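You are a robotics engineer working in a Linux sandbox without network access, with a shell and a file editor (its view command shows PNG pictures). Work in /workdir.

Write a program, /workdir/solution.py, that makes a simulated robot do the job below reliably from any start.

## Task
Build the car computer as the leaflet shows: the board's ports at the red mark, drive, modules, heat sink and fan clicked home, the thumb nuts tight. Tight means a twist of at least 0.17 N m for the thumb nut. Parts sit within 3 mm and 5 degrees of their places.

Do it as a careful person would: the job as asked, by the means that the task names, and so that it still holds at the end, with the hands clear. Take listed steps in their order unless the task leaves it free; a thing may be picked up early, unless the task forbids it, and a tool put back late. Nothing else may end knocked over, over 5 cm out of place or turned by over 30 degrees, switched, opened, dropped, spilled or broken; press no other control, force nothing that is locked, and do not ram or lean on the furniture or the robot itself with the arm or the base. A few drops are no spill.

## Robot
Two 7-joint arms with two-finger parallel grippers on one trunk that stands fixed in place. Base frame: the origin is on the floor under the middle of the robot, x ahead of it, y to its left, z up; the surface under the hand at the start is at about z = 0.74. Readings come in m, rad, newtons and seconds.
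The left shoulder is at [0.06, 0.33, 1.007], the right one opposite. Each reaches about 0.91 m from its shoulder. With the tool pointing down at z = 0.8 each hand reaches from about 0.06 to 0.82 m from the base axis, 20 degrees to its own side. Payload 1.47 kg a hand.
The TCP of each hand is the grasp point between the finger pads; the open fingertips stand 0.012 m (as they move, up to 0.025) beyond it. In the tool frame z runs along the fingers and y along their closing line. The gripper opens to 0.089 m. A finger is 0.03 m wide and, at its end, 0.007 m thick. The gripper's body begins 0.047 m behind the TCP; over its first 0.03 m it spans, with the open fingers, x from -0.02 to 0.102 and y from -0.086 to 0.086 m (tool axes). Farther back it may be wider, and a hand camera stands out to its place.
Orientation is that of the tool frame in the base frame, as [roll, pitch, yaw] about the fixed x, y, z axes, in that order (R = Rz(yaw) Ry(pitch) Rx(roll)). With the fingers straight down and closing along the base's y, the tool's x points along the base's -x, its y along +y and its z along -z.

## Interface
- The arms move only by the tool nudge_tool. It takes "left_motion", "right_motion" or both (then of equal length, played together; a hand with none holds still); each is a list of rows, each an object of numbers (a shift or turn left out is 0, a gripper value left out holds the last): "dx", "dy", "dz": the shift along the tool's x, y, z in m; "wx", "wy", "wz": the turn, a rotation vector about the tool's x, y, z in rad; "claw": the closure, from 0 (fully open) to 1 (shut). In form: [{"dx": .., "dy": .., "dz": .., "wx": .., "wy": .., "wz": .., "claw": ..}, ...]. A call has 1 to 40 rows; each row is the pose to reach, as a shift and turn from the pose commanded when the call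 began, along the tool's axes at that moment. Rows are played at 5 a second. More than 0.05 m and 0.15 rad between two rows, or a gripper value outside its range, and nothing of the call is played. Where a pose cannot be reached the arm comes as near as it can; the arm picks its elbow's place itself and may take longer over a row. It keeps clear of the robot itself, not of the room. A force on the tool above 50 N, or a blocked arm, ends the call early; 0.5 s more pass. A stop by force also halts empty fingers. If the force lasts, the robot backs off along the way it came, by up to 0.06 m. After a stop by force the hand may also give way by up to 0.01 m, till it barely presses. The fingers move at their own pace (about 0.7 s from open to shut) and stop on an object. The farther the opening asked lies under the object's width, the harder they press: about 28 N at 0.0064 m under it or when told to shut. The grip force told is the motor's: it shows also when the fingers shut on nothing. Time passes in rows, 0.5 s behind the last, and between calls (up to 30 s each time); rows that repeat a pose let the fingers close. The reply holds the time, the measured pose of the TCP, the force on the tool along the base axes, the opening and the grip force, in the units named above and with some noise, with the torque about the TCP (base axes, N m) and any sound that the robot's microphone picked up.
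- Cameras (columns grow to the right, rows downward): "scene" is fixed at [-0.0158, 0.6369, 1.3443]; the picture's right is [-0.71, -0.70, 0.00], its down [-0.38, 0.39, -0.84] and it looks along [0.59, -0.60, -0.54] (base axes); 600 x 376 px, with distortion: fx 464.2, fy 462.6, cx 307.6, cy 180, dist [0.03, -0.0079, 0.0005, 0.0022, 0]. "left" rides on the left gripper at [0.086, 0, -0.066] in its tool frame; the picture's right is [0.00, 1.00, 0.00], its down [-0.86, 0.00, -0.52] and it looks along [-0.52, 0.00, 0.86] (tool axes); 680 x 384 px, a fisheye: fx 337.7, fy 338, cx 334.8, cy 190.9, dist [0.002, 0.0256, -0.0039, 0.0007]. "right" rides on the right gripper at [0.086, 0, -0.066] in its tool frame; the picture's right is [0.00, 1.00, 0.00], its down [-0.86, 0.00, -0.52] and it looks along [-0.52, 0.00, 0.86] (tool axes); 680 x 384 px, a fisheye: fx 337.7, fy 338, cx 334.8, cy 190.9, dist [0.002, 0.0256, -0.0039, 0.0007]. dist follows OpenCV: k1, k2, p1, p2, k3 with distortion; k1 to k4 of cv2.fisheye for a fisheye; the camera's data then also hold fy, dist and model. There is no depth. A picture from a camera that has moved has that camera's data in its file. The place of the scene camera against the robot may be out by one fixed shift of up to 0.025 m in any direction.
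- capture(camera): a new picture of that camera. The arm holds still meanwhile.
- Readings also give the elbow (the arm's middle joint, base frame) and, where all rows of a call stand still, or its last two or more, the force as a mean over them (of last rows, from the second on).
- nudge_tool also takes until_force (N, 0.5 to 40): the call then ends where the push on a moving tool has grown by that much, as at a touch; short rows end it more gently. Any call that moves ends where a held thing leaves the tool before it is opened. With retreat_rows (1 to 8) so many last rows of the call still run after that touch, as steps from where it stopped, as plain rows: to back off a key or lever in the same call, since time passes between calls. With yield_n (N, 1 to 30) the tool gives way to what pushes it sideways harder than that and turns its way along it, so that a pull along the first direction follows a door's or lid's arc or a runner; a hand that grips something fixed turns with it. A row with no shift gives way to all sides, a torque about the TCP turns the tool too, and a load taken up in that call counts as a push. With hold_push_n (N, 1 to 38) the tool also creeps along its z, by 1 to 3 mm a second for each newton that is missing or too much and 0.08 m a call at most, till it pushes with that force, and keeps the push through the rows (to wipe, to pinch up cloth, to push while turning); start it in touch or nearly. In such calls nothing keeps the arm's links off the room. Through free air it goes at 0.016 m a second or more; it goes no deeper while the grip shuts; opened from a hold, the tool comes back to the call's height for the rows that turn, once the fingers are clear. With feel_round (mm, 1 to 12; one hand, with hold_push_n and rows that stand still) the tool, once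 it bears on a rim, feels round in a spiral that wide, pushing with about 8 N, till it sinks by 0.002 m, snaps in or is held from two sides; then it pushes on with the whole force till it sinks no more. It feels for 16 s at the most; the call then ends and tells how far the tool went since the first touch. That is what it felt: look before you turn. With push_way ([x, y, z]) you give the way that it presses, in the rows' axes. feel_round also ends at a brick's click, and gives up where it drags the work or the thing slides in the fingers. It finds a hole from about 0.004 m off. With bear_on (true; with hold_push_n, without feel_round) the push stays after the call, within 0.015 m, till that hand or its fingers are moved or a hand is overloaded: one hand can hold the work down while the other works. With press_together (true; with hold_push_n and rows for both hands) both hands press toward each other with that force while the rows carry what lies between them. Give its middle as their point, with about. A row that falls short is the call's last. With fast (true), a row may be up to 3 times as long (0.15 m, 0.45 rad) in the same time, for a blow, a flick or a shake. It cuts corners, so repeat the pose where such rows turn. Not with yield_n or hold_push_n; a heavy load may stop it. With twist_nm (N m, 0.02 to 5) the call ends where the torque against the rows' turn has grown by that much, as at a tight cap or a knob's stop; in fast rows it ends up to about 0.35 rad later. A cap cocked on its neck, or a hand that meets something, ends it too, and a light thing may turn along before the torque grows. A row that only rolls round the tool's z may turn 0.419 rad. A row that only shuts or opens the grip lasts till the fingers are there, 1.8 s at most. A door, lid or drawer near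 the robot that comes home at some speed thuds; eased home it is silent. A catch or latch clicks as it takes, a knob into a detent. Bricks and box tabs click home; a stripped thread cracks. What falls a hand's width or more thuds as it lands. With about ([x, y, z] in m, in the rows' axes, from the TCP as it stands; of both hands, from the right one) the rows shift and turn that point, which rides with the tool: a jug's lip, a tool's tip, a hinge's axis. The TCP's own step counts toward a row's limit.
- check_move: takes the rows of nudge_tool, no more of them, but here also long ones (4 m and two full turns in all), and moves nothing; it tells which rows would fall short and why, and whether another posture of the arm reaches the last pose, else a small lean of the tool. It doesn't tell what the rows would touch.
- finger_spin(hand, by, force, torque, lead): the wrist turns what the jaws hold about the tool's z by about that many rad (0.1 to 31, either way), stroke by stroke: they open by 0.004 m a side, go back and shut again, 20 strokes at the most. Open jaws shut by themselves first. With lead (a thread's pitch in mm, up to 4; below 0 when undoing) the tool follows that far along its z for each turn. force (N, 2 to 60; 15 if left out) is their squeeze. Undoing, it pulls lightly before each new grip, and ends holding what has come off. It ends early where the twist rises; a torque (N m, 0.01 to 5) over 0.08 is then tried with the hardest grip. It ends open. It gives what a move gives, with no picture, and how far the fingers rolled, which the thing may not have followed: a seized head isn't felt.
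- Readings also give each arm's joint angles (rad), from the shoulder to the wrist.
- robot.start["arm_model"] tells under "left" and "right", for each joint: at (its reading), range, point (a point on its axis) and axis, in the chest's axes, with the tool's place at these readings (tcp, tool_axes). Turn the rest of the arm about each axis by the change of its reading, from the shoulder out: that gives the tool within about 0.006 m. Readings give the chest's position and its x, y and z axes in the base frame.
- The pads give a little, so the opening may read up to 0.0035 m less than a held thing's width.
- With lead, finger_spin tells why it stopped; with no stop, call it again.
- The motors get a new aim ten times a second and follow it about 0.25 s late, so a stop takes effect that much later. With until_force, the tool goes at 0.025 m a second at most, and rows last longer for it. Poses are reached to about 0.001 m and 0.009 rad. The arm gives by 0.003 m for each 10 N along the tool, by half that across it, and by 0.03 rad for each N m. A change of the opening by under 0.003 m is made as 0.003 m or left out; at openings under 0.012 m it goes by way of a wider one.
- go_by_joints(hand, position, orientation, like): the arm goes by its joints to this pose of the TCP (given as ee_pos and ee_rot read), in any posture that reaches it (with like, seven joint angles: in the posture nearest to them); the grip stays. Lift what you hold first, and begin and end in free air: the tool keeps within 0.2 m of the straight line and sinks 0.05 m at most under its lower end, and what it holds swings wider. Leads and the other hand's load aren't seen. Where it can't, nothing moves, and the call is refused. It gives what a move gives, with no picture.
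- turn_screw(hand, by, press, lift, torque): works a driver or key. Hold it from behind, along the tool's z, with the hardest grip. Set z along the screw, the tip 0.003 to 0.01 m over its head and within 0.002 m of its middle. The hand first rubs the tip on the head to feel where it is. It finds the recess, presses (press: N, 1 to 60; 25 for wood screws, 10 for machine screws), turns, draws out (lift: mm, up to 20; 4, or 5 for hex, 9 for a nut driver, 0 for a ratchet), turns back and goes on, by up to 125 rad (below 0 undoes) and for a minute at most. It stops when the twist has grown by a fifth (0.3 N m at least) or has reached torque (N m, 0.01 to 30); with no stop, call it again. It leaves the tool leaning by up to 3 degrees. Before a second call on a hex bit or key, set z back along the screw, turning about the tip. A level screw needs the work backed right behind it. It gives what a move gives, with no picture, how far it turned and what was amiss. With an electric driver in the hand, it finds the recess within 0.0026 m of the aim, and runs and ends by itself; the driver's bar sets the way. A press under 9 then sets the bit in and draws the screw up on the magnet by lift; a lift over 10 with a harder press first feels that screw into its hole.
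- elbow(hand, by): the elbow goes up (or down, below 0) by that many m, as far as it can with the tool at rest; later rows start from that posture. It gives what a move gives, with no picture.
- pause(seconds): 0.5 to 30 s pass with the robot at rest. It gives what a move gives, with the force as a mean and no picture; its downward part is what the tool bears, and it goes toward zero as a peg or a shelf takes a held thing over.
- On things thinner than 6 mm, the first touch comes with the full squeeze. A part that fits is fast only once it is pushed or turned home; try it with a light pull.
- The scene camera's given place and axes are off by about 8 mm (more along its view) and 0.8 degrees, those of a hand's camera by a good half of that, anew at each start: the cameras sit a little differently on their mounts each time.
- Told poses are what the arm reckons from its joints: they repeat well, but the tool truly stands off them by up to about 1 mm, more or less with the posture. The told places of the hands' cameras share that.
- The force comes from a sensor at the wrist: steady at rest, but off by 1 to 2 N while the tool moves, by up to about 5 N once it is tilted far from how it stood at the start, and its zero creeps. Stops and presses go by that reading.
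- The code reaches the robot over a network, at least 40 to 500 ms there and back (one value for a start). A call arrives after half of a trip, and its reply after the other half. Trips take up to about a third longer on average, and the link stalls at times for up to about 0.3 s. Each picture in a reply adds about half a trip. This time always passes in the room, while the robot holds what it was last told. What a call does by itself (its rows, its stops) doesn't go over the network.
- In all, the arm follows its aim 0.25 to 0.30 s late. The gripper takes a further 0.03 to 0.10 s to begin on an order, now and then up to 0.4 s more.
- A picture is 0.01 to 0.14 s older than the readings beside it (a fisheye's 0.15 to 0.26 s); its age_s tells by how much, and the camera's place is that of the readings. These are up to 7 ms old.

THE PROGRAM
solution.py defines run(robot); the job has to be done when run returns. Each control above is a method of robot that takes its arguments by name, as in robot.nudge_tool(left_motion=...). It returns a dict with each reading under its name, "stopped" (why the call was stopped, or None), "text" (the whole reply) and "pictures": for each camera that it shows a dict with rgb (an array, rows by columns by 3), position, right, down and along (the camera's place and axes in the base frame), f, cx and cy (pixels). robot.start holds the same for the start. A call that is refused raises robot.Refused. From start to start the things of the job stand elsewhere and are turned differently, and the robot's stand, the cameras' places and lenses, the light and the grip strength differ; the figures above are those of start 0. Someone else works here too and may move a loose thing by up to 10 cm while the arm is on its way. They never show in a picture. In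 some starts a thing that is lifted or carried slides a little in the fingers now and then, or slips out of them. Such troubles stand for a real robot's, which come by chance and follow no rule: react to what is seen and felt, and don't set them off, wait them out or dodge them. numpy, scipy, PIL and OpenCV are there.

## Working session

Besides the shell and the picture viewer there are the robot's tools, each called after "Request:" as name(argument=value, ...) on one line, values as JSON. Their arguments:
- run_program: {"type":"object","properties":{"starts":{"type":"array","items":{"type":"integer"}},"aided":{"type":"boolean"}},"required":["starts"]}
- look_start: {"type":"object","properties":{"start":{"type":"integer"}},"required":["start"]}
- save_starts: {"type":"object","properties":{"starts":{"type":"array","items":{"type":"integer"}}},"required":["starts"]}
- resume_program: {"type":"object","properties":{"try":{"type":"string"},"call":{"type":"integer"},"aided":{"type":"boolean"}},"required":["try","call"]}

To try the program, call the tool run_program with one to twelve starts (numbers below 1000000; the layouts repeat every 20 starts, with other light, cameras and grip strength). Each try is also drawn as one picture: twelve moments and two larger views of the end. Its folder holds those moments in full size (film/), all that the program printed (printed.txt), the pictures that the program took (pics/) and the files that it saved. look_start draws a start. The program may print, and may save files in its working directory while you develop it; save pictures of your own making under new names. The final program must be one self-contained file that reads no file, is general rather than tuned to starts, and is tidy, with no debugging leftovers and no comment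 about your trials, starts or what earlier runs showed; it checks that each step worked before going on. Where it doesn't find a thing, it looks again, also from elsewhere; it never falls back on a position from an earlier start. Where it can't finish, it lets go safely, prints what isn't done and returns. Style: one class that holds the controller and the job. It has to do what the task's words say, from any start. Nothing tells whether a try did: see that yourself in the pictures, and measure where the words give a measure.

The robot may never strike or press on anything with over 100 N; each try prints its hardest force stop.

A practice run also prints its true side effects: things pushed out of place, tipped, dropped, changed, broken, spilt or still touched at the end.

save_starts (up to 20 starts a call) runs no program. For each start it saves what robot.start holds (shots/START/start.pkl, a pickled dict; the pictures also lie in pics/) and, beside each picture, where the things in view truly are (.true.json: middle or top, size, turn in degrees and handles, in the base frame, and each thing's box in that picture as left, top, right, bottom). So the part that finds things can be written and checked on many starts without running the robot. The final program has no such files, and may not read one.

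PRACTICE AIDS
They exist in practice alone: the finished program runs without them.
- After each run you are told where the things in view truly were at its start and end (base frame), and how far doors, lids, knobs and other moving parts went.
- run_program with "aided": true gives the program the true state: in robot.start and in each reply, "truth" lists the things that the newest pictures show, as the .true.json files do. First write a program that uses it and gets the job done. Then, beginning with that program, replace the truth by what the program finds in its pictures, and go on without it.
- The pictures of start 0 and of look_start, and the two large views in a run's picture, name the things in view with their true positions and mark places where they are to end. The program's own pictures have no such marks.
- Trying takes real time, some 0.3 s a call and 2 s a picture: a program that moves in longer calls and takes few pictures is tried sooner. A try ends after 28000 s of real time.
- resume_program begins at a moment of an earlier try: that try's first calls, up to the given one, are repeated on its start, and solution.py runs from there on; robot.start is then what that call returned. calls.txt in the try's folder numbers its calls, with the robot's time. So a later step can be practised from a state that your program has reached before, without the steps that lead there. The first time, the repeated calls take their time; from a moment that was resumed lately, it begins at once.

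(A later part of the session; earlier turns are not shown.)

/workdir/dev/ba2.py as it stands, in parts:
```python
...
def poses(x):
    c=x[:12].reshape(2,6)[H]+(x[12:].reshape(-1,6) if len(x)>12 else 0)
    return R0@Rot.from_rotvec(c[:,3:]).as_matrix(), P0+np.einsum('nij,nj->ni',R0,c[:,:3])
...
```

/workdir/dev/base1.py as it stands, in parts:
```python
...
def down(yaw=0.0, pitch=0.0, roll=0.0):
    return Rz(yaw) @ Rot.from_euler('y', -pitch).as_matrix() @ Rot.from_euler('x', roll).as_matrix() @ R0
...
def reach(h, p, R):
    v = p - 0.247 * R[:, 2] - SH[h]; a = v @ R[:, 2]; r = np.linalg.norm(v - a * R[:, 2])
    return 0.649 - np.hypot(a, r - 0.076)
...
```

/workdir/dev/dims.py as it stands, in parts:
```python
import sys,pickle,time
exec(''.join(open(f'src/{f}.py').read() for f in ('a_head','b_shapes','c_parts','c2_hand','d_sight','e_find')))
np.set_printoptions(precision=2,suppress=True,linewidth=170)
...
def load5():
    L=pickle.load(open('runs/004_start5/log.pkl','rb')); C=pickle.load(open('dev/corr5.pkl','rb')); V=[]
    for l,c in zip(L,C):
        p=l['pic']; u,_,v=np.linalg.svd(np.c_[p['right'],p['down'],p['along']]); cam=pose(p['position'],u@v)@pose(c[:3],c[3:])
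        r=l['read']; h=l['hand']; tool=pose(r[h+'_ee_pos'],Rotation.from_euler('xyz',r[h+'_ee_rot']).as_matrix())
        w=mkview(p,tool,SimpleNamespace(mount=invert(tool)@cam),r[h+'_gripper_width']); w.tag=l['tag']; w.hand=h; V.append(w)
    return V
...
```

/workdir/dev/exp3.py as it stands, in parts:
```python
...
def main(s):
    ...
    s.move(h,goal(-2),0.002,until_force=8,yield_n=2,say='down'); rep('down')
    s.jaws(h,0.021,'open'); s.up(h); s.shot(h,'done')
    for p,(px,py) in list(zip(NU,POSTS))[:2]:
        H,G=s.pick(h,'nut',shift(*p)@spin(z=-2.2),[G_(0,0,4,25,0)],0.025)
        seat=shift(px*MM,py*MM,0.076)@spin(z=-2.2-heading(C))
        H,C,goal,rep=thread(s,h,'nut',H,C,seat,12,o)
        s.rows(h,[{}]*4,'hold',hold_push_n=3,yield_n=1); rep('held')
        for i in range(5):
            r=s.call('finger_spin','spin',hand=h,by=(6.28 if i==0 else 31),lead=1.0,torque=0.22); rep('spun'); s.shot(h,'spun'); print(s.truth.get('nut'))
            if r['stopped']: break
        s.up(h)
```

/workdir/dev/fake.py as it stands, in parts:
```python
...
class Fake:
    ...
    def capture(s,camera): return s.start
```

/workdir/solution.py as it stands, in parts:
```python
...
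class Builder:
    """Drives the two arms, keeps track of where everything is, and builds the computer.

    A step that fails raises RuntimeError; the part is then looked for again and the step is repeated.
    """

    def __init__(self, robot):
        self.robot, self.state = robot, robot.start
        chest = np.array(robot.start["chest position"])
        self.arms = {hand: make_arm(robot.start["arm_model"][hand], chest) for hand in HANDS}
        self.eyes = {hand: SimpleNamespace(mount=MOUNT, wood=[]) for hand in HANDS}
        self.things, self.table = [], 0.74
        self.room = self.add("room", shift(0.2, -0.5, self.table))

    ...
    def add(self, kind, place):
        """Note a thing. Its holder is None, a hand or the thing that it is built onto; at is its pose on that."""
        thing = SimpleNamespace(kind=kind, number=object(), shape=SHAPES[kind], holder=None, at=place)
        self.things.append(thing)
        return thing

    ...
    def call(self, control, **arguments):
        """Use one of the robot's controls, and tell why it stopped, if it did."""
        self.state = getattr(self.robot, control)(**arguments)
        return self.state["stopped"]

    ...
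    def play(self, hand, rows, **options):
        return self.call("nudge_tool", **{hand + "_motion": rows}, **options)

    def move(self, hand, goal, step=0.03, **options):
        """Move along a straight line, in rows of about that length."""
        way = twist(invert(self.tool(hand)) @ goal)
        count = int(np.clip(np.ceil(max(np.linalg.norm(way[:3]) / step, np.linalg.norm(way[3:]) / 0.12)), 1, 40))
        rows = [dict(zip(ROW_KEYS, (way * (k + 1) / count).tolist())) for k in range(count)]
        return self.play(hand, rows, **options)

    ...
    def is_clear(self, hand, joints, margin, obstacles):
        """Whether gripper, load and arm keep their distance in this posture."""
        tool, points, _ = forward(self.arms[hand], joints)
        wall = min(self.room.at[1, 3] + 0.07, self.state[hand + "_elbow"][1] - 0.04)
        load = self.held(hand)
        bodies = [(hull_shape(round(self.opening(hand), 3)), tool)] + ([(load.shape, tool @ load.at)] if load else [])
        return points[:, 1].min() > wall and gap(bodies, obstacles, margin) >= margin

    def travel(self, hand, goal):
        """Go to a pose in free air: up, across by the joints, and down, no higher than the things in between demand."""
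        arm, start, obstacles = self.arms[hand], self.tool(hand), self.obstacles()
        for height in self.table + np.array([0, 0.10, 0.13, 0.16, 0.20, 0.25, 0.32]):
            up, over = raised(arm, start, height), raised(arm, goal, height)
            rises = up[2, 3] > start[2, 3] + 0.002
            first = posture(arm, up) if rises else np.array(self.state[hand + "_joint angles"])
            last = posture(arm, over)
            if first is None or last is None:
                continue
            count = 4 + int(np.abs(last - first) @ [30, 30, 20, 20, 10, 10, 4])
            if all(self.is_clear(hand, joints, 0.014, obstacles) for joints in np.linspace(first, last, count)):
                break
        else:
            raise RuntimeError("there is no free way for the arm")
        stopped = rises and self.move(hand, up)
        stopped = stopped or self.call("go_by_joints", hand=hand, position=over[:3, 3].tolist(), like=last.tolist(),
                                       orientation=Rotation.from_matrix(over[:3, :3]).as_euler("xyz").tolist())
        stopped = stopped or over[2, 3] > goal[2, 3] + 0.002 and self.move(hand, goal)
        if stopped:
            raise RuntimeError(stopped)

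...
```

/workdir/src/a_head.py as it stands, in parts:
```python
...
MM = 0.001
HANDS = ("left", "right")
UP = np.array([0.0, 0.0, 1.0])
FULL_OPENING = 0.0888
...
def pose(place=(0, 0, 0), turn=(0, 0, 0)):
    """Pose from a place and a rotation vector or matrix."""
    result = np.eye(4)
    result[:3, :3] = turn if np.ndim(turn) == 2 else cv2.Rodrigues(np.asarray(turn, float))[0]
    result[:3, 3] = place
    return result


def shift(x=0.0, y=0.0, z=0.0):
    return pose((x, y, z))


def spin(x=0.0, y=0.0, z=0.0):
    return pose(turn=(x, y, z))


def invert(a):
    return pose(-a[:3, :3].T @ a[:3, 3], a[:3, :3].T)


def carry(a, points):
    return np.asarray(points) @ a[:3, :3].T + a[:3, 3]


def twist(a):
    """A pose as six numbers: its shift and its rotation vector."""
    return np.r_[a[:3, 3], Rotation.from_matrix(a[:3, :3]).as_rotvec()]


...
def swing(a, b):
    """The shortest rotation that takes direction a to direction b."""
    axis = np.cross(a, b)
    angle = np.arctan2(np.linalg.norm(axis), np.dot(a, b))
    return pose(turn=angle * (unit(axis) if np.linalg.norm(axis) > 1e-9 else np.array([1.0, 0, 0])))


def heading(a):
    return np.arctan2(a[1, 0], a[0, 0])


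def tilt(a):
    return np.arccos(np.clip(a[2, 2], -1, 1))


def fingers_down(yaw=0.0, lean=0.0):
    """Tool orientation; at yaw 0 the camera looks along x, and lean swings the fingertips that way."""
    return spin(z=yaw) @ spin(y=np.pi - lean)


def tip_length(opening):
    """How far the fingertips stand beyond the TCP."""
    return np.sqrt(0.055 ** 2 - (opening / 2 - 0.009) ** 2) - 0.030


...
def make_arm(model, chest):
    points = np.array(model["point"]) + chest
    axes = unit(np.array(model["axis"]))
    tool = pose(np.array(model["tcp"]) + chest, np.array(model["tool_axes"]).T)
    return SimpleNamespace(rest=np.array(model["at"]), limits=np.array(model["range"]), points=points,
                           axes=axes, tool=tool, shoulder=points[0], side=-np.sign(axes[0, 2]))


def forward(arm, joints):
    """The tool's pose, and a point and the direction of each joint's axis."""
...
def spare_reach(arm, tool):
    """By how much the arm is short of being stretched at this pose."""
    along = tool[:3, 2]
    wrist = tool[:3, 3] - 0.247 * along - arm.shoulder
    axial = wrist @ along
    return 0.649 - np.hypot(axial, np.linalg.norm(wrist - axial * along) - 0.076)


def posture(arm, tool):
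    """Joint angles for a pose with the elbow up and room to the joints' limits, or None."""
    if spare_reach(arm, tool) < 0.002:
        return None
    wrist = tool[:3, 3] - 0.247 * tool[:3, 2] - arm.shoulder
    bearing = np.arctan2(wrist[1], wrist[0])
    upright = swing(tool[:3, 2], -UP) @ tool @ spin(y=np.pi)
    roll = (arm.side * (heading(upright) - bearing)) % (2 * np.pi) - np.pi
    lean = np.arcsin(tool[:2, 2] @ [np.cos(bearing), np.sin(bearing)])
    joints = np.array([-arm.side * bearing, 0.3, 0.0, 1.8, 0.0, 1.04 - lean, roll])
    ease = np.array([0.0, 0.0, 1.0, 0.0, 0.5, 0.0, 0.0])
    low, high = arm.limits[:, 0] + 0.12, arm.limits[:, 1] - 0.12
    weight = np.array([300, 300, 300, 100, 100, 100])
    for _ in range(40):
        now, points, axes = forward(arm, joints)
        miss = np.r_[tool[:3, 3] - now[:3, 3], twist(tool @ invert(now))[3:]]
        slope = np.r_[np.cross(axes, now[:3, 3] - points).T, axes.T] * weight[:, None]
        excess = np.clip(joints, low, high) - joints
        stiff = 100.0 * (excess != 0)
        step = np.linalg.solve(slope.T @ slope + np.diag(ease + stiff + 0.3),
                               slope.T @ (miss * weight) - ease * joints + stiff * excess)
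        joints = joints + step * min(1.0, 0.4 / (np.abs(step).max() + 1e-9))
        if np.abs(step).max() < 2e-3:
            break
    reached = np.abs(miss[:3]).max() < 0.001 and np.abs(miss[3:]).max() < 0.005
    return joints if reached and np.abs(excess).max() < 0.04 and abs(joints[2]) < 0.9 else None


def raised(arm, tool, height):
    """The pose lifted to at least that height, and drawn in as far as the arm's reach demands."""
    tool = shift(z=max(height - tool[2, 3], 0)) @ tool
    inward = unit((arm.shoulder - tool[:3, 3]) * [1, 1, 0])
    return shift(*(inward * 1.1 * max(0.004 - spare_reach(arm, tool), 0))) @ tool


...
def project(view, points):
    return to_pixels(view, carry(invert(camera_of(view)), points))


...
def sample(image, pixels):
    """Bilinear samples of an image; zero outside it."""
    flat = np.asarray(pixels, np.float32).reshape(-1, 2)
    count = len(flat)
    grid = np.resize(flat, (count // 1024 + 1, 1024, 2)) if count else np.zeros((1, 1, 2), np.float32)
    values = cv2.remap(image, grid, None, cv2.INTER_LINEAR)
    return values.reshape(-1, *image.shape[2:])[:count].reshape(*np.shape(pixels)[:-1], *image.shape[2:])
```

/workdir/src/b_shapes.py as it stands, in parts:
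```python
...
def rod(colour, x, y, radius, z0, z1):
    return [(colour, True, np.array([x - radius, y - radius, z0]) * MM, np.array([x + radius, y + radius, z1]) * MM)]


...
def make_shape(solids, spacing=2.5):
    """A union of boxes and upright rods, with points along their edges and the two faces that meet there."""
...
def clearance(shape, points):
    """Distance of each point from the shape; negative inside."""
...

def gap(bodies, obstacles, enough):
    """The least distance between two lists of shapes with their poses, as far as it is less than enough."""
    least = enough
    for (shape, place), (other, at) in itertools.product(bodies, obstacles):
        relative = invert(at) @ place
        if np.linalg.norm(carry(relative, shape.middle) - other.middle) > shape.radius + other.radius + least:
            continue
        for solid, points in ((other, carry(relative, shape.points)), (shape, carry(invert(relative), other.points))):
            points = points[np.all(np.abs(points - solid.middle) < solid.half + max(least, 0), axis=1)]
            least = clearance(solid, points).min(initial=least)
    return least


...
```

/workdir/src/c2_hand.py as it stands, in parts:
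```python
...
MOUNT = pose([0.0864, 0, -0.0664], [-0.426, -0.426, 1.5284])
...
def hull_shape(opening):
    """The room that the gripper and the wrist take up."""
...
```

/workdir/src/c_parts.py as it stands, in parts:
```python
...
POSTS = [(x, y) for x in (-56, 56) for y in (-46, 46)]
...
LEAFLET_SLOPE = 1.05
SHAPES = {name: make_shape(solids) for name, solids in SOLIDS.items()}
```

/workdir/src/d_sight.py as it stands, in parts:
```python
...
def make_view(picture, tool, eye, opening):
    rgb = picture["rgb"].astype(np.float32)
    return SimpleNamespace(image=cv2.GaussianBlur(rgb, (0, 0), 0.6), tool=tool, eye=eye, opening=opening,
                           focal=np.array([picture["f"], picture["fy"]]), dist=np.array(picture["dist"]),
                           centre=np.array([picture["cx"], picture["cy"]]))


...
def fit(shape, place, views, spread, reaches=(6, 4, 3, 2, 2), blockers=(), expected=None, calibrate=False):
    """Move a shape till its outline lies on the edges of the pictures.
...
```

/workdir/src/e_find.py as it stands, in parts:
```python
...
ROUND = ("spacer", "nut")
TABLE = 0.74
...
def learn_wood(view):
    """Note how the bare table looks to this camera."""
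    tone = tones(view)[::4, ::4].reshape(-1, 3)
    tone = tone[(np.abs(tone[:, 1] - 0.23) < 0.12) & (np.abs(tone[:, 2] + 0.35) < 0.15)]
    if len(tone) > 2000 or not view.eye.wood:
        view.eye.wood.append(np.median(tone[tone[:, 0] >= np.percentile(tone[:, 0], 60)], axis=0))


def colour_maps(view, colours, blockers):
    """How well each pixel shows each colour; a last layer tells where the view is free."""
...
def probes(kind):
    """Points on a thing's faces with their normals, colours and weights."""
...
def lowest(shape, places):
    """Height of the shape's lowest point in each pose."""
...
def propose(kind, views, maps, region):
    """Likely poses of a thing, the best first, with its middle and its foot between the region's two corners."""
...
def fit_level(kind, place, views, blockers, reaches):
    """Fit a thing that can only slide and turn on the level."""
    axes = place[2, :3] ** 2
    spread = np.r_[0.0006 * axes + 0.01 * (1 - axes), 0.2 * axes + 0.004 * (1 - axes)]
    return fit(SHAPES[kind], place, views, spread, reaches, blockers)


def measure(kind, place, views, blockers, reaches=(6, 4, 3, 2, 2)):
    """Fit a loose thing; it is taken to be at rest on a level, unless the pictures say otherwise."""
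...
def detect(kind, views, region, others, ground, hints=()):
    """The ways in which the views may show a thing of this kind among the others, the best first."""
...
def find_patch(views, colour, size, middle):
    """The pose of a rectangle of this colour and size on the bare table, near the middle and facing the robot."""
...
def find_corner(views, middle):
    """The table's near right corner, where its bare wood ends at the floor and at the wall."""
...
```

```bash
cd /workdir; cat > src/e2_grips.py <<'E'


def fins_along_y(place, views):
    """The heat sink's pose, turned so that its fins run along its y axis."""
    steps = np.arange(-0.016, 0.016, 0.0005)
    points = carry(place, np.dstack(np.broadcast_arrays(steps[:, None], steps, 0.017)))
    tops = np.log([sample(view.image, project(view, points)).sum(2) + 20 for view in views])
    ripple_x, ripple_y = (np.abs(np.diff(tops.mean(axis), axis=1)).sum() for axis in (2, 1))
    return place if ripple_x > ripple_y else place @ spin(z=np.pi / 2)


# ---------------------------------------------------------------- ways to hold the parts

# Pairs of faces for the fingers, the best first: their middle (x, y), the axis across them, their distance,
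# half their breadth, and the heights between which the pads may lie.
FACES = dict(
    chassis=[(x, 0, 1, 62, 14, 10.7, 15.7) for x in (-29, 29)]
    + [(x, y, axis, 5.8, 0.5, 62, 87) for x, y in POSTS for axis in (0, 1)],
    drive=[(0, 0, 1, 54, 38, 1, 10), (0, 0, 0, 78, 26, 1, 10)],
    board=[(0, 46, 1, 18, 28, 7.8, 18), (0, 46, 0, 57.6, 9, 3, 18), (-18, 3, 0, 52, 26, 2.6, 6.7),
           (-5, -44, 1, 16, 25, 2.6, 8.8), (36, 0, 0, 10, 37, 2.6, 8.8)],
    power=[(0, 0, 1, 10, 22, 8.8, 28), (0, 0, 0, 44, 4, 1, 28), (0, 0, 0, 44, 4, 9, 32)],
    memory=[(0, 0, 0, 3.6, 30, 10, 25), (0, 0, 1, 68, 2, 10, 30)],
    sink=[(0, 0, 0, 46, 22, 6, 18), (0, 0, 1, 46, 22, 6, 18)],
    fan=[(0, 0, 0, 40, 20, 4.5, 12)],
    spacer=[(0, 0, 1, 14, 0.5, 18, 42)],
    cover=[(0, 0, 1, 12, 23, 6, 22), (0, 0, 0, 48, 6, 6, 22)],
    nut=[(0, 0, 1, 25, 0.5, 4, 15)])
SYMMETRY = dict(chassis=1, drive=1, board=1, power=2, memory=2, sink=2, fan=4, spacer=12, cover=2, nut=12)
LEANS = np.arange(-15, 17) * np.pi / 16


def alike(kind, place):
    """All the poses in which a thing looks as it does in this one."""
    if kind in ROUND and 0.05 < tilt(place) < 3.1:
        place = place @ spin(z=np.arctan2(-place[2, 0], place[2, 1]))
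    ends = [place] + [place @ shift(z=0.042) @ spin(x=np.pi)] * (kind == "spacer")
    return [end @ spin(z=2 * np.pi * k / SYMMETRY[kind]) for end in ends for k in range(SYMMETRY[kind])]


def slant(tool):
    """How far the fingers are from pointing down."""
    return np.pi - tilt(tool)


def lay_pads(kind, face, turn, places):
    """The tool's pose on a pair of faces, as deep as the ground under the thing allows in each of the places."""
    x, y, axis, width, breadth, low, high = face
    middle, axes, steps = np.array([x, y, (low + high) / 2]) * MM, turn[:3, :3], np.linspace(-1, 1, 7)
    spots = np.array([a * breadth * np.eye(3)[1 - axis] + b * (high - low) / 2 * UP for a in steps for b in steps])
    spots = spots * MM @ axes
    slides = np.arange(-14, 15, 2) if slant(turn) > 0.01 else [0]
    tips = np.array(list(itertools.product(slides, [0], np.arange(-12, 25, 0.2)))) * MM
    inside = np.minimum(tips[:, 2:] - spots[:, 2], 0.015 - np.abs(tips[:, :1] - spots[:, 0]))
    corners = np.array(list(itertools.product((-15, 15), (-width / 2 - 8, width / 2 + 8), [0]))) * MM
    corners = middle + (tips[:, None] + corners) @ axes.T
    free = corners[..., 2].min(1) >= low * MM - 1e-6
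    for place in places:
        free &= carry(place, corners)[..., 2].min(1) >= lowest(SHAPES[kind], place) + 0.8 * MM
    best = np.argmax(free * (1 + np.clip(inside, 0, 0.008).mean(1) - 0.01 * np.abs(tips).sum(1)))
    hold = shift(*middle) @ turn @ shift(*tips[best]) @ shift(z=-tip_length(width * MM))
    return SimpleNamespace(hold=hold, width=width * MM, middle=middle, depth=inside[best].max() * free[best])


def grips(kind, place, goals, slants):
    """The ways to take a thing so that it can be held at some of the goals, with the fingers slanting no more than given."""
    found = []
    for (rank, face), lean, start in itertools.product(enumerate(FACES[kind]), LEANS, alike(kind, place)):
        for half_turns in range(1 + (SYMMETRY[kind] == 1)):
            turn = fingers_down((half_turns + (1 - face[2]) / 2) * np.pi, lean)
            ends = [goal for goal in goals if slant(goal @ turn) < slants[1]] if slant(start @ turn) < slants[0] else []
            grip = ends and lay_pads(kind, face, turn, [start, ends[0]])
            if grip and grip.depth > 2.4 * MM:
                grip.start, grip.ends = start, ends
                grip.cost = min(rank, 3) + 2 * max(1 - grip.depth / 0.01, 0) + 4 * abs(lean)
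                found.append(grip)
    return found


def strain(arm, tool):
    """How awkward a pose is for the arm."""
    across = max(-arm.side * tool[1, 3], 0)
    stretch = max(0.03 - spare_reach(arm, tool), 0)
    return 100 * stretch + 4 * across + 1.5 * (wrist_roll(arm, tool) / np.pi) ** 4 + 2 * slant(tool) ** 2
E
python3 - <<'E'
import re
p='/workdir/src/a_head.py'; s=open(p).read()
old=s[s.index('def posture(arm, tool):'):s.index('    ease = np.array')]
new='''def bearing(arm, point):
    return np.arctan2(point[1] - arm.shoulder[1], point[0] - arm.shoulder[0])


def wrist_roll(arm, tool):
    """About where the last joint stands at this pose."""
    upright = swing(tool[:3, 2], -UP) @ tool @ spin(y=np.pi)
    return (arm.side * (heading(upright) - bearing(arm, carry(tool, -0.247 * UP)))) % (2 * np.pi) - np.pi


def posture(arm, tool):
    """Joint angles for a pose with the elbow up and room to the joints' limits, or None."""
    if spare_reach(arm, tool) < 0.002:
        return None
    way = bearing(arm, carry(tool, -0.247 * UP))
    lean = np.arcsin(tool[:2, 2] @ [np.cos(way), np.sin(way)])
    joints = np.array([-arm.side * way, 0.3, 0.0, 1.8, 0.0, 1.04 - lean, wrist_roll(arm, tool)])
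'''
s=s.replace(old,new); open(p,'w').write(s)
E
cat > src/f1_move.py <<'E'


# ---------------------------------------------------------------- the robot and its job

ROW_KEYS = ("dx", "dy", "dz", "wx", "wy", "wz")
PARKING = dict(left=shift(0.30, 0.47, 1.03) @ fingers_down(1.6), right=shift(0.30, -0.33, 1.03) @ fingers_down(-1.6))
HOVER = 0.045
OVER_POSTS = TABLE + 0.1
# How much wider than a thing the jaws open and how far they keep from others, from roomy to tight.
ROOM = ((0.014, 0.005), (0.008, 0.0025), (0.005, 0.001))
# How many there are of each part, and the score at which the pictures are taken to show one.
STOCK = dict(board=(1, 0.4), drive=(1, 0.45), fan=(1, 0.45), sink=(1, 0.42), cover=(1, 0.35), spacer=(4, 0.5),
             nut=(4, 0.42), memory=(1, 0.3), power=(1, 0.15))
# The leaflet's steps: the part, what it goes onto, its seat on that, and how far over the seat it begins to enter.
STEPS = ([("drive", "chassis", (0, 0, 9.5), 6.2), ("board", "chassis", (0, 0, 29), 58.5),
          ("power", "board", (-5, -44, 2), 6.8), ("memory", "board", (36, 0, 2), 6.8),
          ("sink", "board", (-18, 3, 4), 2.7), ("fan", "sink", (0, 0, 15), 3)]
         + [("spacer", "chassis", (x, y, 31), 56.7) for x, y in POSTS] + [("cover", "chassis", (0, 0, 73), 14.7)]
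         + [("nut", "chassis", (x, y, 77), 10.7) for x, y in POSTS])
CLICKING = ("drive", "power", "memory", "sink", "fan")
NUT_TORQUE = 0.22


class Builder:
    """Drives the two arms, keeps track of where everything is, and builds the computer.

    A step that fails raises RuntimeError; the part is then looked for again and the step is repeated.
    """

    def __init__(self, robot):
        self.robot, self.state, self.clicked = robot, robot.start, False
        chest = np.array(robot.start["chest position"])
        self.arms = {hand: make_arm(robot.start["arm_model"][hand], chest) for hand in HANDS}
        self.eyes = {hand: SimpleNamespace(mount=MOUNT, wood=[]) for hand in HANDS}
        self.offsets = {hand: np.zeros(3) for hand in HANDS}
        self.things, self.mats = [], []
        self.room = self.add("room", shift(0.2, -0.5, TABLE))
        self.chassis = self.add("chassis", shift(0.55, 0, TABLE))

    # ------------------------------------------------------------ where things are

    def add(self, kind, place):
        """Note a thing. Its holder is None, a hand or the thing that it is built onto; at is its pose on that."""
        thing = SimpleNamespace(identity=object(), kind=kind, shape=SHAPES[kind], holder=None, at=place)
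        self.things.append(thing)
        return thing

    def place_of(self, thing):
        if thing is None:
            return np.eye(4)
        return self.tool(thing) if thing in HANDS else self.place_of(thing.holder) @ thing.at

    def middle_of(self, thing):
        return carry(self.place_of(thing), thing.shape.middle)

    def put(self, thing, place, holder):
        thing.holder, thing.at = holder, invert(self.place_of(holder)) @ place

    def obstacles(self, *apart):
        return [(thing.shape, self.place_of(thing)) for thing in self.things
                if thing.holder not in HANDS and thing not in apart]

    def held(self, hand):
        return next((thing for thing in self.things if thing.holder == hand), None)

    def loose(self, kinds=STOCK):
        return [thing for thing in self.things if thing.kind in kinds and thing.holder is None]

    def mounted(self):
        return [thing for thing in self.things if thing.holder not in (None, *HANDS)]

    # ------------------------------------------------------------ moving

    def call(self, control, **arguments):
        """Use one of the robot's controls, and tell why it stopped, if it did."""
        try:
            self.state = getattr(self.robot, control)(**arguments)
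        except self.robot.Refused as refusal:
            raise RuntimeError(f"{control} was refused: {refusal}") from refusal
        self.clicked |= "snap" in self.state["text"]
        return self.state["stopped"]

    def tool(self, hand):
        turn = Rotation.from_euler("xyz", self.state[hand + "_ee_rot"]).as_matrix()
        return pose(self.state[hand + "_ee_pos"] + self.offsets[hand], turn)

    def opening(self, hand):
        return self.state[hand + "_gripper_width"]

    def play(self, hand, rows, **options):
        stopped = self.call("nudge_tool", **{hand + "_motion": rows}, **options)
        load = self.held(hand)
        if load and self.opening(hand) < load.grip.width / 2:
            raise RuntimeError(f"the {load.kind} has slipped out of the fingers")
        return stopped

    def move(self, hand, goal, step=0.03, **options):
        """Move along a straight line, in rows of about that length."""
        way = twist(invert(self.tool(hand)) @ goal)
        count = int(np.clip(np.ceil(max(np.linalg.norm(way[:3]) / step, np.linalg.norm(way[3:]) / 0.12)), 1, 40))
        rows = [dict(zip(ROW_KEYS, (way * (k + 1) / count).tolist())) for k in range(count)]
        return self.play(hand, rows, **options)

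    def approach(self, hand, goal):
        """Move close to things, and stop at a touch."""
        if self.move(hand, goal, 0.01, until_force=6) and np.linalg.norm((goal - self.tool(hand))[:3, 3]) > 0.003:
            raise RuntimeError("the hand has met something on its way")

    def settle(self, hand, goal):
        """Correct the pose a few times, since the joints move in small steps."""
        for _ in range(5):
            miss = np.abs(twist(invert(self.tool(hand)) @ goal))
            if miss[:2].max() < 0.0003 and miss[2] < 0.0008 and miss[3:].max() < 0.004:
                break
            self.move(hand, goal)

    def push(self, hand, force, radius=0.0):
        """Push down with a force, giving way to the sides, either on the spot or while going round a circle."""
        axes = self.tool(hand)[:3, :3]
        angles = np.linspace(0, 2 * np.pi, 8 + int(radius / 0.00014))
        circle = np.c_[np.cos(angles), np.sin(angles), 0 * angles] * radius @ axes
        rows = [dict(zip(ROW_KEYS, point.tolist())) for point in circle] + [{}]
        self.play(hand, rows, hold_push_n=force, yield_n=4 if radius else 1, push_way=(-UP @ axes).tolist())

    def jaws(self, hand, opening):
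        self.play(hand, [dict(claw=float(np.clip(1 - opening / FULL_OPENING, 0, 1)))])

    def is_clear(self, hand, joints, margin, obstacles):
        """Whether gripper, load and arm keep their distance in this posture."""
        tool, points, _ = forward(self.arms[hand], joints)
        now = forward(self.arms[hand], self.state[hand + "_joint angles"])[1]
        wall = min(self.room.at[1, 3] + 0.07, now[:, 1].min() - 0.01)
        load = self.held(hand)
        bodies = [(hull_shape(round(self.opening(hand), 3)), tool)] + ([(load.shape, tool @ load.at)] if load else [])
        return points[:, 1].min() > wall and gap(bodies, obstacles, margin) >= margin

    def travel(self, hand, goal):
        """Go to a pose in free air: up, across by the joints, and down, no higher than the things in between demand."""
        if goal is not PARKING[hand]:
            self.park(HANDS[hand == "left"])
        arm, start, obstacles = self.arms[hand], self.tool(hand), self.obstacles()
        for height in TABLE + np.array([0.13, 0.16, 0.20, 0.25, 0.32]):
            up, over = raised(arm, start, height), raised(arm, goal, height)
            rises = up[2, 3] > start[2, 3] + 0.002
            first = posture(arm, up) if rises else np.array(self.state[hand + "_joint angles"])
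            last = posture(arm, over)
            if first is None or last is None:
                continue
            count = 4 + int(np.abs(last - first) @ [30, 30, 20, 20, 10, 10, 4])
            if all(self.is_clear(hand, joints, 0.014, obstacles) for joints in np.linspace(first, last, count)):
                break
        else:
            raise RuntimeError("there is no free way for the arm")
        stopped = rises and self.move(hand, up)
        stopped = stopped or self.call(
            "go_by_joints", hand=hand, position=(over[:3, 3] - self.offsets[hand]).tolist(), like=last.tolist(),
            orientation=Rotation.from_matrix(over[:3, :3]).as_euler("xyz").tolist())
        if stopped:
            raise RuntimeError(stopped)
        if over[2, 3] > goal[2, 3] + 0.002:
            self.approach(hand, goal)

    def park(self, hand):
        if np.linalg.norm((self.tool(hand) - PARKING[hand])[:3, 3]) > 0.03:
            self.travel(hand, PARKING[hand])
E
cat > src/f2_see.py <<'E'

    # ------------------------------------------------------------ looking

    def shoot(self, hand):
        self.play(hand, [{}])
        picture = self.robot.capture(camera=hand)["pictures"][hand]
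        return make_view(picture, self.tool(hand), self.eyes[hand], self.opening(hand))

    def look(self, hand, point, distance, yaw, lean):
        """Aim the hand's camera at a point, as nearly as asked as the arm and the room allow, and take a picture."""
        obstacles = self.obstacles()
        for farther, more_yaw, more_lean in itertools.product(
                (0, 0.04, 0.1, 0.2), (0, 0.4, -0.4, 0.9, -0.9, np.pi), (0, 0.25, -0.25, 0.5, -0.5)):
            turn = fingers_down(yaw + more_yaw, lean + more_lean)
            tool = shift(*(point - carry(turn @ MOUNT, [0, 0, distance + farther]))) @ turn
            joints = posture(self.arms[hand], tool)
            if joints is not None and self.is_clear(hand, joints, 0.02, obstacles):
                self.travel(hand, tool)
                return self.shoot(hand)
        raise RuntimeError("the camera can't be brought to a place")

    def nearer_hand(self, point):
        return self.held("left") and "right" or self.held("right") and "left" or HANDS[int(point[1] < 0)]

    def survey(self, hand, point):
        """Three wide pictures of the table around a point."""
        if not self.held(hand) and self.opening(hand) < 0.08:
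            self.jaws(hand, FULL_OPENING)
        views = [self.look(hand, point, 0.33, self.arms[hand].side * yaw, -0.25) for yaw in (4.7, 3.0, 0.9)]
        for view in views:
            learn_wood(view)
        return views

    def region(self, middle, reach, height=0.0):
        """Two corners of the part of the table around a point."""
        low = np.maximum(middle[:2] - reach, self.room.at[:2, 3])
        return np.array([[*low, TABLE], [*(middle[:2] + reach), TABLE + height]])

    def chassis_places(self, views, reach):
        maps = [colour_maps(view, probes("chassis").colours, []) for view in views]
        return propose("chassis", views, maps, self.region(self.middle_of(self.chassis), reach))

    def calibrate(self, hand, views):
        """Fit the mount of the hand's camera on the chassis, which the given views show; tell where the hand sees it."""
        for least in (0.75, 0.7, 0.6, 0.5):
            self.chassis.at = (self.chassis_places(views, 0.3) + [self.chassis.at])[0]
            views = [self.look(hand, self.middle_of(self.chassis), 0.2, self.arms[hand].side * yaw, lean)
                     for yaw, lean in ((0.5, 0.2), (1.8, -0.1), (3.3, -0.25), (4.7, 0.15))]
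            for view in views:
                learn_wood(view)
            for place in self.chassis_places(views, 0.1)[:4]:
                self.eyes[hand].mount = MOUNT
                result = fit(self.chassis.shape, place, views, [0.01, 0.01, 0.01, 0.002, 0.002, 0.05],
                             (20, 14, 10, 6, 4, 3, 2, 2), calibrate=True)
                if result.match > least:
                    return result.pose, views
            self.eyes[hand].mount = MOUNT
            views = self.survey(hand, self.middle_of(self.chassis))
        raise RuntimeError("the chassis is not to be seen")

    def get_to_know(self):
        """Calibrate both cameras, and find the chassis, the mats, the leaflet, the table's corner and the parts."""
        views = [make_view(self.robot.start["pictures"][hand], self.tool(hand), self.eyes[hand], self.opening(hand))
                 for hand in HANDS]
        for view in views:
            learn_wood(view)
        close, wide, known = [], {}, None
        for hand in HANDS[::-1]:
            seen, views = self.calibrate(hand, views)
            self.offsets[hand][2] = TABLE - seen[2, 3]
            if known is not None and np.linalg.norm((known - seen)[:2, 3]) < 0.008:
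                self.offsets[hand][:2] = (known - seen)[:2, 3]
            for view in views:
                view.tool = shift(*self.offsets[hand]) @ view.tool
            known = self.chassis.at = shift(*seen[:3, 3] + self.offsets[hand]) @ spin(z=heading(seen))
            beside = known[:3, 3] + [0, 0.26 * self.arms[hand].side, 0]
            close, wide[hand], kind = close + views, self.survey(hand, beside), hand + "_mat"
            place = find_patch(wide[hand], "brown", 2 * SHAPES[kind].half[:2], beside)
            self.mats.append(self.add(kind, fit_level(kind, place, wide[hand], [], (8, 6, 4, 3, 2, 2)).pose))
        middle, views = (self.mats[0].at + self.mats[1].at)[:3, 3] / 2, wide["left"] + wide["right"]
        place = find_patch(close + views, "white", (0.03, 0.43), middle + [0.18, 0, 0]) @ shift(-0.019)
        self.add("leaflet", fit_level("leaflet", place @ spin(y=-LEAFLET_SLOPE), views, [], (14, 8, 6, 4, 3, 2, 2)).pose)
        self.room.at = shift(*find_corner(views, middle), TABLE)
        self.find_missing([(wide[hand], self.region(mat.at[:3, 3], 0.26, 0.017)) for hand, mat in zip(HANDS[::-1], self.mats)])

    def find_missing(self, areas, hints=()):
        """Look for the parts whose places are not known, in areas given by their views and their regions."""
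        ground = [(mat.shape, mat.at) for mat in self.mats]
        for kind, (count, least) in STOCK.items():
            for _ in range(min(count, 2)):
                if sum(thing.kind == kind for thing in self.things) == count:
                    break
                others, near = self.obstacles(self.room, *self.mats), [thing.at for thing in hints if thing.kind == kind]
                results = [result for views, region in areas for result in detect(kind, views, region, others, ground, near)]
                for result in sorted(results, key=lambda result: -result.score):
                    middle = carry(result.pose, SHAPES[kind].middle)
                    if (result.score > least and sum(thing.kind == kind for thing in self.things) < count
                            and lowest(SHAPES[kind], result.pose) > TABLE - 0.005
                            and distance_from(self.obstacles(self.room, *self.mats), middle[None]) > 0.003):
                        self.add(kind, result.pose)

    def take_stock(self, views, middle, reach, hints=()):
        """Measure the loose parts around a point anew, forget those that are gone, and look for the missing ones."""
        for thing in self.loose():
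            if np.linalg.norm(self.middle_of(thing) - middle) < reach:
                result = measure(thing.kind, thing.at, views, self.obstacles(thing, self.room))
                if result.match > 0.45:
                    thing.at = result.pose
                elif result.match < 0.25 and result.count > 30:
                    self.things.remove(thing)
        by_chassis = np.linalg.norm(self.middle_of(self.chassis) - middle) < 0.13
        self.find_missing([(views, self.region(middle, reach, 0.06 if by_chassis else 0.017))], hints)

    def look_round(self, point):
        """Bring what is known of the chassis and of the parts around a point up to date."""
        point = np.r_[point[:2], TABLE]
        views = self.survey(self.nearer_hand(point), point)
        if np.linalg.norm(self.middle_of(self.chassis) - point) < 0.2:
            results = []
            for place in [self.chassis.at] + self.chassis_places(views, 0.13):
                blockers = [(thing.shape, place @ invert(self.chassis.at) @ self.place_of(thing))
                            for thing in self.mounted() if thing.kind != "cover"]
                results.append(fit_level("chassis", place, views, blockers, (12, 8, 6, 4, 3, 2, 2)))
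            self.chassis.at = max(results, key=lambda result: result.match).pose
        self.take_stock(views, point, 0.22)

    def inspect(self, thing):
        """Look closely at a loose part from two sides; give the part that is there and the pictures."""
        middle = self.middle_of(thing)
        hand = self.nearer_hand(middle)
        arm = self.arms[hand]
        self.jaws(hand, FULL_OPENING)
        views = [self.look(hand, middle, 0.16 + thing.shape.radius, bearing(arm, middle) + arm.side * yaw, -0.15)
                 for yaw in (2.35, 3.92)]
        self.things.remove(thing)
        self.take_stock(views, middle, 0.1, [thing])
        found = min(self.loose([thing.kind]), key=lambda other: np.linalg.norm(self.middle_of(other) - middle), default=None)
        if found is None or np.linalg.norm(self.middle_of(found) - middle) > 0.03:
            raise RuntimeError(f"the {thing.kind} is not where it was")
        if found.kind == "sink":
            found.at = fins_along_y(found.at, views)
        return found, views

    def measure_load(self, view, load):
        """Measure how a part sits in the fingers; it can only have slid and turned between the pads."""
        across, place = load.at[1, :3] ** 2, view.tool @ load.at
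        spread = np.r_[0.0002 * across + 0.003 * (1 - across), 0.1 * across + 0.004 * (1 - across)]
        slid = fit(load.shape, place, [view], spread, (12, 8, 6, 4, 3, 2, 2), self.obstacles(self.room))
        kept = fit(load.shape, place, [view], np.minimum(spread, [0.0003] * 3 + [0.01] * 3), (3, 2, 2), self.obstacles(self.room))
        load.at = invert(view.tool) @ (slid if slid.match > kept.match + 0.08 else kept).pose

    def aim(self, hand, base):
        """Measure the part in the fingers and the thing that it goes onto, in the same picture."""
        view, load = self.shoot(hand), self.held(hand)
        self.measure_load(view, load)
        blockers = [(thing.shape, self.place_of(thing)) for thing in self.things
                    if thing not in (base, self.room) and thing.kind != "cover"]
        before = self.place_of(base)
        result = fit(base.shape, before, [view], [0.002, 0.002, 0.0007, 0.002, 0.002, 0.02], (10, 6, 4, 3, 2, 2), blockers)
        if result.match < 0.3:
            raise RuntimeError(f"the {base.kind} is not where it was")
        self.chassis.at = result.pose @ invert(before) @ self.chassis.at
E
cat > src/f3_plan.py <<'E'

    # ------------------------------------------------------------ planning

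    def stance(self, hand, thing, grip, places, bound=np.inf):
        """Of the places of a thing, the one where the hand can best take or leave it; None if none is under the bound."""
        arm, obstacles, best = self.arms[hand], self.obstacles(thing), None
        for cost, place in sorted(((strain(arm, place @ grip.hold), place) for place in places), key=lambda pair: pair[0]):
            tool = place @ grip.hold
            hover = tool @ shift(z=-HOVER)
            high = shift(z=max(OVER_POSTS - place[2, 3] - HOVER, 0) * (place[2, 3] > TABLE + 0.009)) @ hover
            if cost >= bound:
                break
            if (min(spare_reach(arm, tool), spare_reach(arm, high)) < 0.003
                    or np.linalg.norm((tool - PARKING[HANDS[hand == "left"]])[:2, 3]) < 0.21):
                continue
            way = [tool, tool @ shift(z=-HOVER / 2), hover, shift(z=0.025) @ hover, shift(z=0.05) @ hover]
            for tightness, (extra, margin) in enumerate(ROOM):
                opening, lift, least = min(grip.width + extra, FULL_OPENING), shift(z=margin), margin - 0.0003
                hulls = [(hull_shape(opening), lift @ step) for step in way]
                if (cost + tightness < bound and gap([(hull_shape(grip.width), lift @ tool)], obstacles, margin) > least
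                        and gap(hulls, obstacles + [(thing.shape, place)], margin) > least):
                    postures = [posture(arm, step) for step in (tool, high)]
                    if all(joints is not None and abs(joints[6]) < 2.75 and self.is_clear(hand, joints, 0, [])
                           for joints in postures):
                        bound = cost + tightness
                        best = SimpleNamespace(cost=bound, place=place, opening=opening)
                    break
        return best

    def plan(self, thing, goals, slants):
        """The easiest way for one hand to take a thing and to leave it at one of the goals, or None."""
        options = [(grip.cost + strain(self.arms[hand], grip.start @ grip.hold), hand, grip)
                   for grip in grips(thing.kind, thing.at, goals, slants) for hand in HANDS]
        best, bound = None, np.inf
        for least, hand, grip in sorted(options, key=lambda option: option[0]):
            take = least < bound and self.stance(hand, thing, grip, [grip.start], bound - grip.cost)
            leave = take and self.stance(hand, thing, grip, grip.ends, bound - grip.cost - take.cost)
            if leave:
                bound = grip.cost + take.cost + leave.cost
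                best = SimpleNamespace(hand=hand, thing=thing, grip=grip, take=take, leave=leave)
        return best

    def free_places(self, thing, rest, hand):
        """Poses on the table or a mat, near a thing and well in a hand's reach, where it can rest in the given way."""
        obstacles, near, corner = self.obstacles(thing), self.middle_of(thing), self.room.at[:3, 3]
        room = make_shape(rod("black", 0, 0, np.hypot(*thing.shape.half[:2]) / MM + 12, 1, 45), spacing=6)
        foot = room.points[room.points[:, 2] < 1.5 * MM] - 2 * MM * UP
        spots = np.array(list(itertools.product(corner[0] + np.arange(0.05, 0.33, 0.025),
                                                self.chassis.at[1, 3] + np.arange(-0.35, 0.36, 0.025), (TABLE, TABLE + 0.008))))
        rest, found = shift(z=-lowest(thing.shape, rest)) @ rest, []
        for spot in spots[np.argsort(np.linalg.norm(spots - near, axis=1))]:
            if (len(found) < 6 and spare_reach(self.arms[hand], shift(*spot) @ fingers_down()) > 0.05
                    and np.linalg.norm(spot[:2] - PARKING[HANDS[hand == "left"]][:2, 3]) > 0.24
                    and all(np.linalg.norm(spot - other) > 0.04 for other in found)
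                    and distance_from(obstacles, foot + spot).max() < 0 and gap([(room, shift(*spot))], obstacles, MM) > 0):
                found.append(spot)
        return [shift(*spot) @ spin(z=yaw) @ rest for spot in found for yaw in np.arange(12) * np.pi / 6]

    def best_reach(self, point):
        """The spare reach over a point of the arm that has more of it, and that arm."""
        tool = shift(*point[:2], OVER_POSTS + HOVER) @ fingers_down()
        return max((spare_reach(self.arms[hand], tool), hand) for hand in HANDS)

    def chassis_goals(self):
        """Poses near the chassis' own in which the arms reach all over it, the best first; none if they do so now."""
        def spare(place):
            posts = carry(place, np.c_[POSTS, np.zeros(4)] * MM)
            inner = [shift(*point) @ fingers_down() for point in carry(place, [(0, 0.02, 0.135), (0, -0.044, 0.135), (0.036, 0, 0.135)])]
            return min([self.best_reach(post)[0] for post in posts] + [spare_reach(self.arms["left"], tool) for tool in inner])

        if spare(self.chassis.at) > 0.012:
            return []
        options, steps = [], np.arange(-0.042, 0.043, 0.007)
        for x, y, yaw in itertools.product(steps, steps, np.arange(-3, 4) * 0.12):
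            place = shift(x, y) @ self.chassis.at @ spin(z=yaw)
            if np.hypot(x, y) < 0.043:
                options.append((min(spare(place), 0.025) - 0.2 * np.hypot(x, y) - 0.02 * abs(yaw), place))
        obstacles = self.obstacles(self.room, self.chassis, *self.mounted())
        free = (place for _, place in sorted(options, key=lambda option: -option[0])
                if gap([(self.chassis.shape, shift(z=-0.005) @ place)], obstacles, 0.005) >= 0.005)
        return list(itertools.islice(free, 6))
E
cat > src/f4_job.py <<'E'

    # ------------------------------------------------------------ handling

    def take(self, plan, views):
        """Close the fingers on a thing that the views show, after a last look from right over it."""
        hand, thing, grip = plan.hand, plan.thing, plan.grip
        self.travel(hand, shift(z=0.02) @ grip.start @ grip.hold @ shift(z=-HOVER))
        self.jaws(hand, plan.take.opening)
        self.approach(hand, grip.start @ grip.hold @ shift(z=-HOVER))
        view, blockers, spread = self.shoot(hand), self.obstacles(thing, self.room), [0.001] * 3 + [0.01] * 3
        last = fit(thing.shape, grip.start, [view], spread, (4, 3, 2), blockers)
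        if last.match < 0.3 and last.count > 15:
            raise RuntimeError(f"the {thing.kind} has been moved")
        place = fit(thing.shape, grip.start, views + [view], spread, (3, 2, 2), blockers).pose
        self.settle(hand, place @ grip.hold @ shift(z=-HOVER))
        self.approach(hand, place @ grip.hold)
        self.jaws(hand, 0)
        if abs(self.opening(hand) - grip.width + 0.0005) > min(0.003, grip.width / 2):
            self.jaws(hand, plan.take.opening)
            raise RuntimeError(f"the fingers have missed the {thing.kind}")
        # The pads bring the faces square to them and midway between them.
        at = invert(self.tool(hand)) @ place
        middle, across = carry(at, grip.middle), at[:3, :3] @ grip.hold[:3, 1]
        thing.at = shift(*middle * [1, 0, 1]) @ swing(across, np.array([0, 1.0, 0])) @ shift(*-middle) @ at
        thing.holder, thing.grip = hand, grip

    def lift(self, hand):
        stopped = self.move(hand, shift(z=0.03) @ self.tool(hand), 0.01, until_force=15)
        if stopped:
            raise RuntimeError(stopped)

    def let_go(self, hand, opening, holder=None):
        """Open the fingers and draw them back."""
        thing = self.held(hand)
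        self.put(thing, self.place_of(thing), holder)
        self.jaws(hand, opening)
        self.move(hand, self.tool(hand) @ shift(z=-HOVER), 0.015)

    def put_down(self, hand, leave):
        """Stand the load on the table or a mat."""
        load = self.held(hand)
        self.travel(hand, shift(z=0.03) @ leave.place @ invert(load.at))
        self.measure_load(self.shoot(hand), load)
        self.approach(hand, shift(z=0.006) @ leave.place @ invert(load.at))
        self.move(hand, shift(z=-0.006) @ leave.place @ invert(load.at), 0.002, until_force=3)
        self.let_go(hand, leave.opening)
        load.at = leave.place

    def hand_on(self, thing, views, hand):
        """Stand a thing up where that hand can take it; one that is upside down is laid on its side first."""
        for rest in [np.eye(4)] + [spin(y=np.pi / 2), spin(x=np.pi / 2)] * (tilt(thing.at) > 2):
            plan = self.plan(thing, self.free_places(thing, rest, hand), (1.05, 1.05))
            if plan:
                self.take(plan, views)
                self.lift(plan.hand)
                return self.put_down(plan.hand, plan.leave)
        raise RuntimeError(f"there is no way to take the {thing.kind}")

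    def draw_chassis(self):
        """Slide the chassis a little, if part of it is out of the arms' reach."""
        plans = (self.plan(self.chassis, [goal], (0.05, 0.05)) for goal in self.chassis_goals())
        plan = next(filter(None, plans), None)
        if plan:
            self.take(plan, [])
            self.move(plan.hand, plan.leave.place @ invert(self.chassis.at), 0.005)
            self.let_go(plan.hand, plan.leave.opening)
            self.look_round(self.middle_of(self.chassis))

    def height_over(self, thing, base, seat):
        return (invert(self.place_of(base) @ seat) @ self.place_of(thing))[2, 3]

    def feed(self, hand, base, seat, enough):
        """Lower the load under a light push, circling where it catches; tell whether it has come that low."""
        load, circles = self.held(hand), 0
        while True:
            before = self.height_over(load, base, seat)
            self.move(hand, shift(z=-before - 0.002) @ self.tool(hand), 0.003, until_force=3.5, yield_n=2)
            height = self.height_over(load, base, seat)
            circles = 1 if height < before - 0.008 else circles + 1
            if height < enough or circles > 3:
                return height < enough
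            self.push(hand, 2.5, 0.0007 * circles)
            if self.height_over(load, base, seat) < enough:
                return True

    def press_home(self, hand):
        """Press till the part clicks, and ease off."""
        self.clicked = False
        for force in (26, 34):
            if not self.clicked:
                self.push(hand, force)
        self.push(hand, 1)
        return self.clicked

    def tighten(self, hand):
        """Spin the nut down till it is tight."""
        load = self.held(hand)
        self.push(hand, 3)
        self.put(load, self.place_of(load), None)
        for _ in range(5):
            stopped = self.call("finger_spin", hand=hand, by=31, lead=1.0, torque=NUT_TORQUE)
            if stopped:
                return "torque" in stopped
        return False

    def set_in(self, plan, base, seat, rim):
        """Bring the load over its seat and make it go home."""
        hand, load = plan.hand, plan.thing

        def over(height, aside=(0, 0)):
            return self.place_of(base) @ seat @ shift(*aside, height) @ invert(load.at)

        self.travel(hand, over(OVER_POSTS - (self.place_of(base) @ seat)[2, 3]))
        self.aim(hand, base)
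        for aside in np.array([(0, 0), (0, 0), (2, 0), (-2, 0), (0, 2), (0, -2)]) * MM:
            self.approach(hand, over(rim + 0.006))
            self.aim(hand, base)
            self.settle(hand, over(rim + 0.0025, aside))
            if load.kind in CLICKING:
                if (self.feed(hand, base, seat, max(rim - 0.002, 0.0022)) or rim < 0.004) and self.press_home(hand):
                    return
            elif self.feed(hand, base, seat, rim - 0.002 if load.kind == "nut" else 0.002):
                return
            self.move(hand, shift(z=rim + 0.006 - self.height_over(load, base, seat)) @ self.tool(hand), 0.005, yield_n=2)
        raise RuntimeError(f"the {load.kind} does not go in")

    # ------------------------------------------------------------ the job

    def candidates(self, kind):
        """The loose parts of a kind; the table is searched if none is known."""
        for thing in [*self.mats, self.chassis][::1 if kind in ("spacer", "cover", "nut") else -1]:
            if not self.loose([kind]):
                self.look_round(self.middle_of(thing))
        if not self.loose([kind]):
            raise RuntimeError(f"no {kind} is to be seen")
        return self.loose([kind])

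    def mount(self, kind, base, seat, rim, failures):
        """Take a part and build it in, after standing it up or handing it over if need be."""
        goals, slants = alike(kind, self.place_of(base) @ seat), (0.5, 0.05 if kind == "nut" else 0.45)
        things = sorted(self.candidates(kind), key=lambda thing: self.plan(thing, goals, slants) is None)
        thing = things[failures % len(things)]
        for _ in range(4):
            thing, views = self.inspect(thing)
            plan = self.plan(thing, goals, slants) or kind == "memory" and self.plan(thing, goals, (1.05, 1.05))
            if plan:
                break
            self.hand_on(thing, views, self.best_reach(goals[0][:3, 3])[1])
        else:
            raise RuntimeError(f"there is no way to bring the {kind} to its place")
        hand, seat = plan.hand, invert(self.place_of(base)) @ plan.leave.place
        self.take(plan, views)
        self.lift(hand)
        self.set_in(plan, base, seat, rim)
        if kind == "nut":
            tight = self.tighten(hand)
            self.move(hand, shift(z=HOVER) @ self.tool(hand), 0.015)
            if not tight:
                raise RuntimeError("the nut does not get tight")
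        else:
            self.let_go(hand, plan.leave.opening)
        thing.holder, thing.at = base, seat
        self.confirm(hand, thing)

    def confirm(self, hand, thing):
        """See that a part has stayed in its seat."""
        blockers = [(other.shape, self.place_of(other)) for other in self.mounted() if other is not thing and other.kind != "cover"]
        result = fit(thing.shape, self.place_of(thing), [self.shoot(hand)], [0.001, 0.001, 0.003, 0.02, 0.02, 0.02], blockers=blockers)
        return result

    def recover(self):
        """Get the hands up and empty after a step has failed, and see how things lie there now."""
        for hand in HANDS:
            where, load = self.tool(hand)[:3, 3], self.held(hand)
            if np.linalg.norm(where - PARKING[hand][:3, 3]) < 0.03:
                continue
            if load is self.chassis:
                self.let_go(hand, load.grip.width + 0.008)
            elif load and self.opening(hand) < load.grip.width / 2:
                self.things.remove(load)
            self.move(hand, raised(self.arms[hand], self.tool(hand), TABLE + 0.16), 0.015, until_force=15)
            if self.held(hand):
                leave = self.stance(hand, load, load.grip, self.free_places(load, np.eye(4), hand))
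                if not leave:
                    raise RuntimeError(f"there is no room to put the {load.kind} down")
                self.put_down(hand, leave)
            self.look_round(where)

    def persist(self, action):
        """Try something till it works, a few times at the most; the action is told how often it has failed."""
        for failures in range(7):
            try:
                if failures:
                    self.recover()
                return action(failures)
            except RuntimeError as trouble:
                print("Trouble:", trouble)
        raise RuntimeError("a step keeps failing")

    def build(self):
        done = 0
        try:
            self.get_to_know()
            self.persist(lambda _: self.draw_chassis())
            for kind, onto, seat, rim in STEPS:
                base = next(thing for thing in self.things if thing.kind == onto)
                self.persist(functools.partial(self.mount, kind, base, shift(*np.array(seat) * MM), rim * MM))
                done += 1
            print("The computer is built.")
        except RuntimeError as trouble:
            print(f"Giving up, as {trouble}. Not done:", ", ".join(step[0] for step in STEPS[done:]))
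        for hand in HANDS:
            self.park(hand)
E
cat > src/g_run.py <<'E'


def run(robot):
    Builder(robot).build()
E
python3 - <<'E'
p='/workdir/src/b_shapes.py'; s=open(p).read()
s=s.replace('''def gap(bodies''','''def distance_from(obstacles, points):
    """Distance of each point from the nearest of some shapes with their poses."""
    return np.min([clearance(shape, carry(invert(place), points)) for shape, place in obstacles], axis=0)


def gap(bodies''')
open(p,'w').write(s)
E
cat > dev/mk.sh <<'E'
#!/bin/bash
# usage: mk.sh [tail files]  -> solution.py   (default tail: src/g_run.py)
cd /workdir; cat src/a_head.py src/b_shapes.py src/c_parts.py src/c2_hand.py src/d_sight.py src/e_find.py src/e2_grips.py src/f1_move.py src/f2_see.py src/f3_plan.py src/f4_job.py "${@:-src/g_run.py}" > solution.py; python3 -m py_compile solution.py
E
sed -i "s/'d_sight','e_find')/'d_sight','e_find','e2_grips','f1_move','f2_see','f3_plan','f4_job')/" dev/dims.py; dev/mk.sh; wc solution.py
```

```text
 1471  9971 79637 solution.py
```

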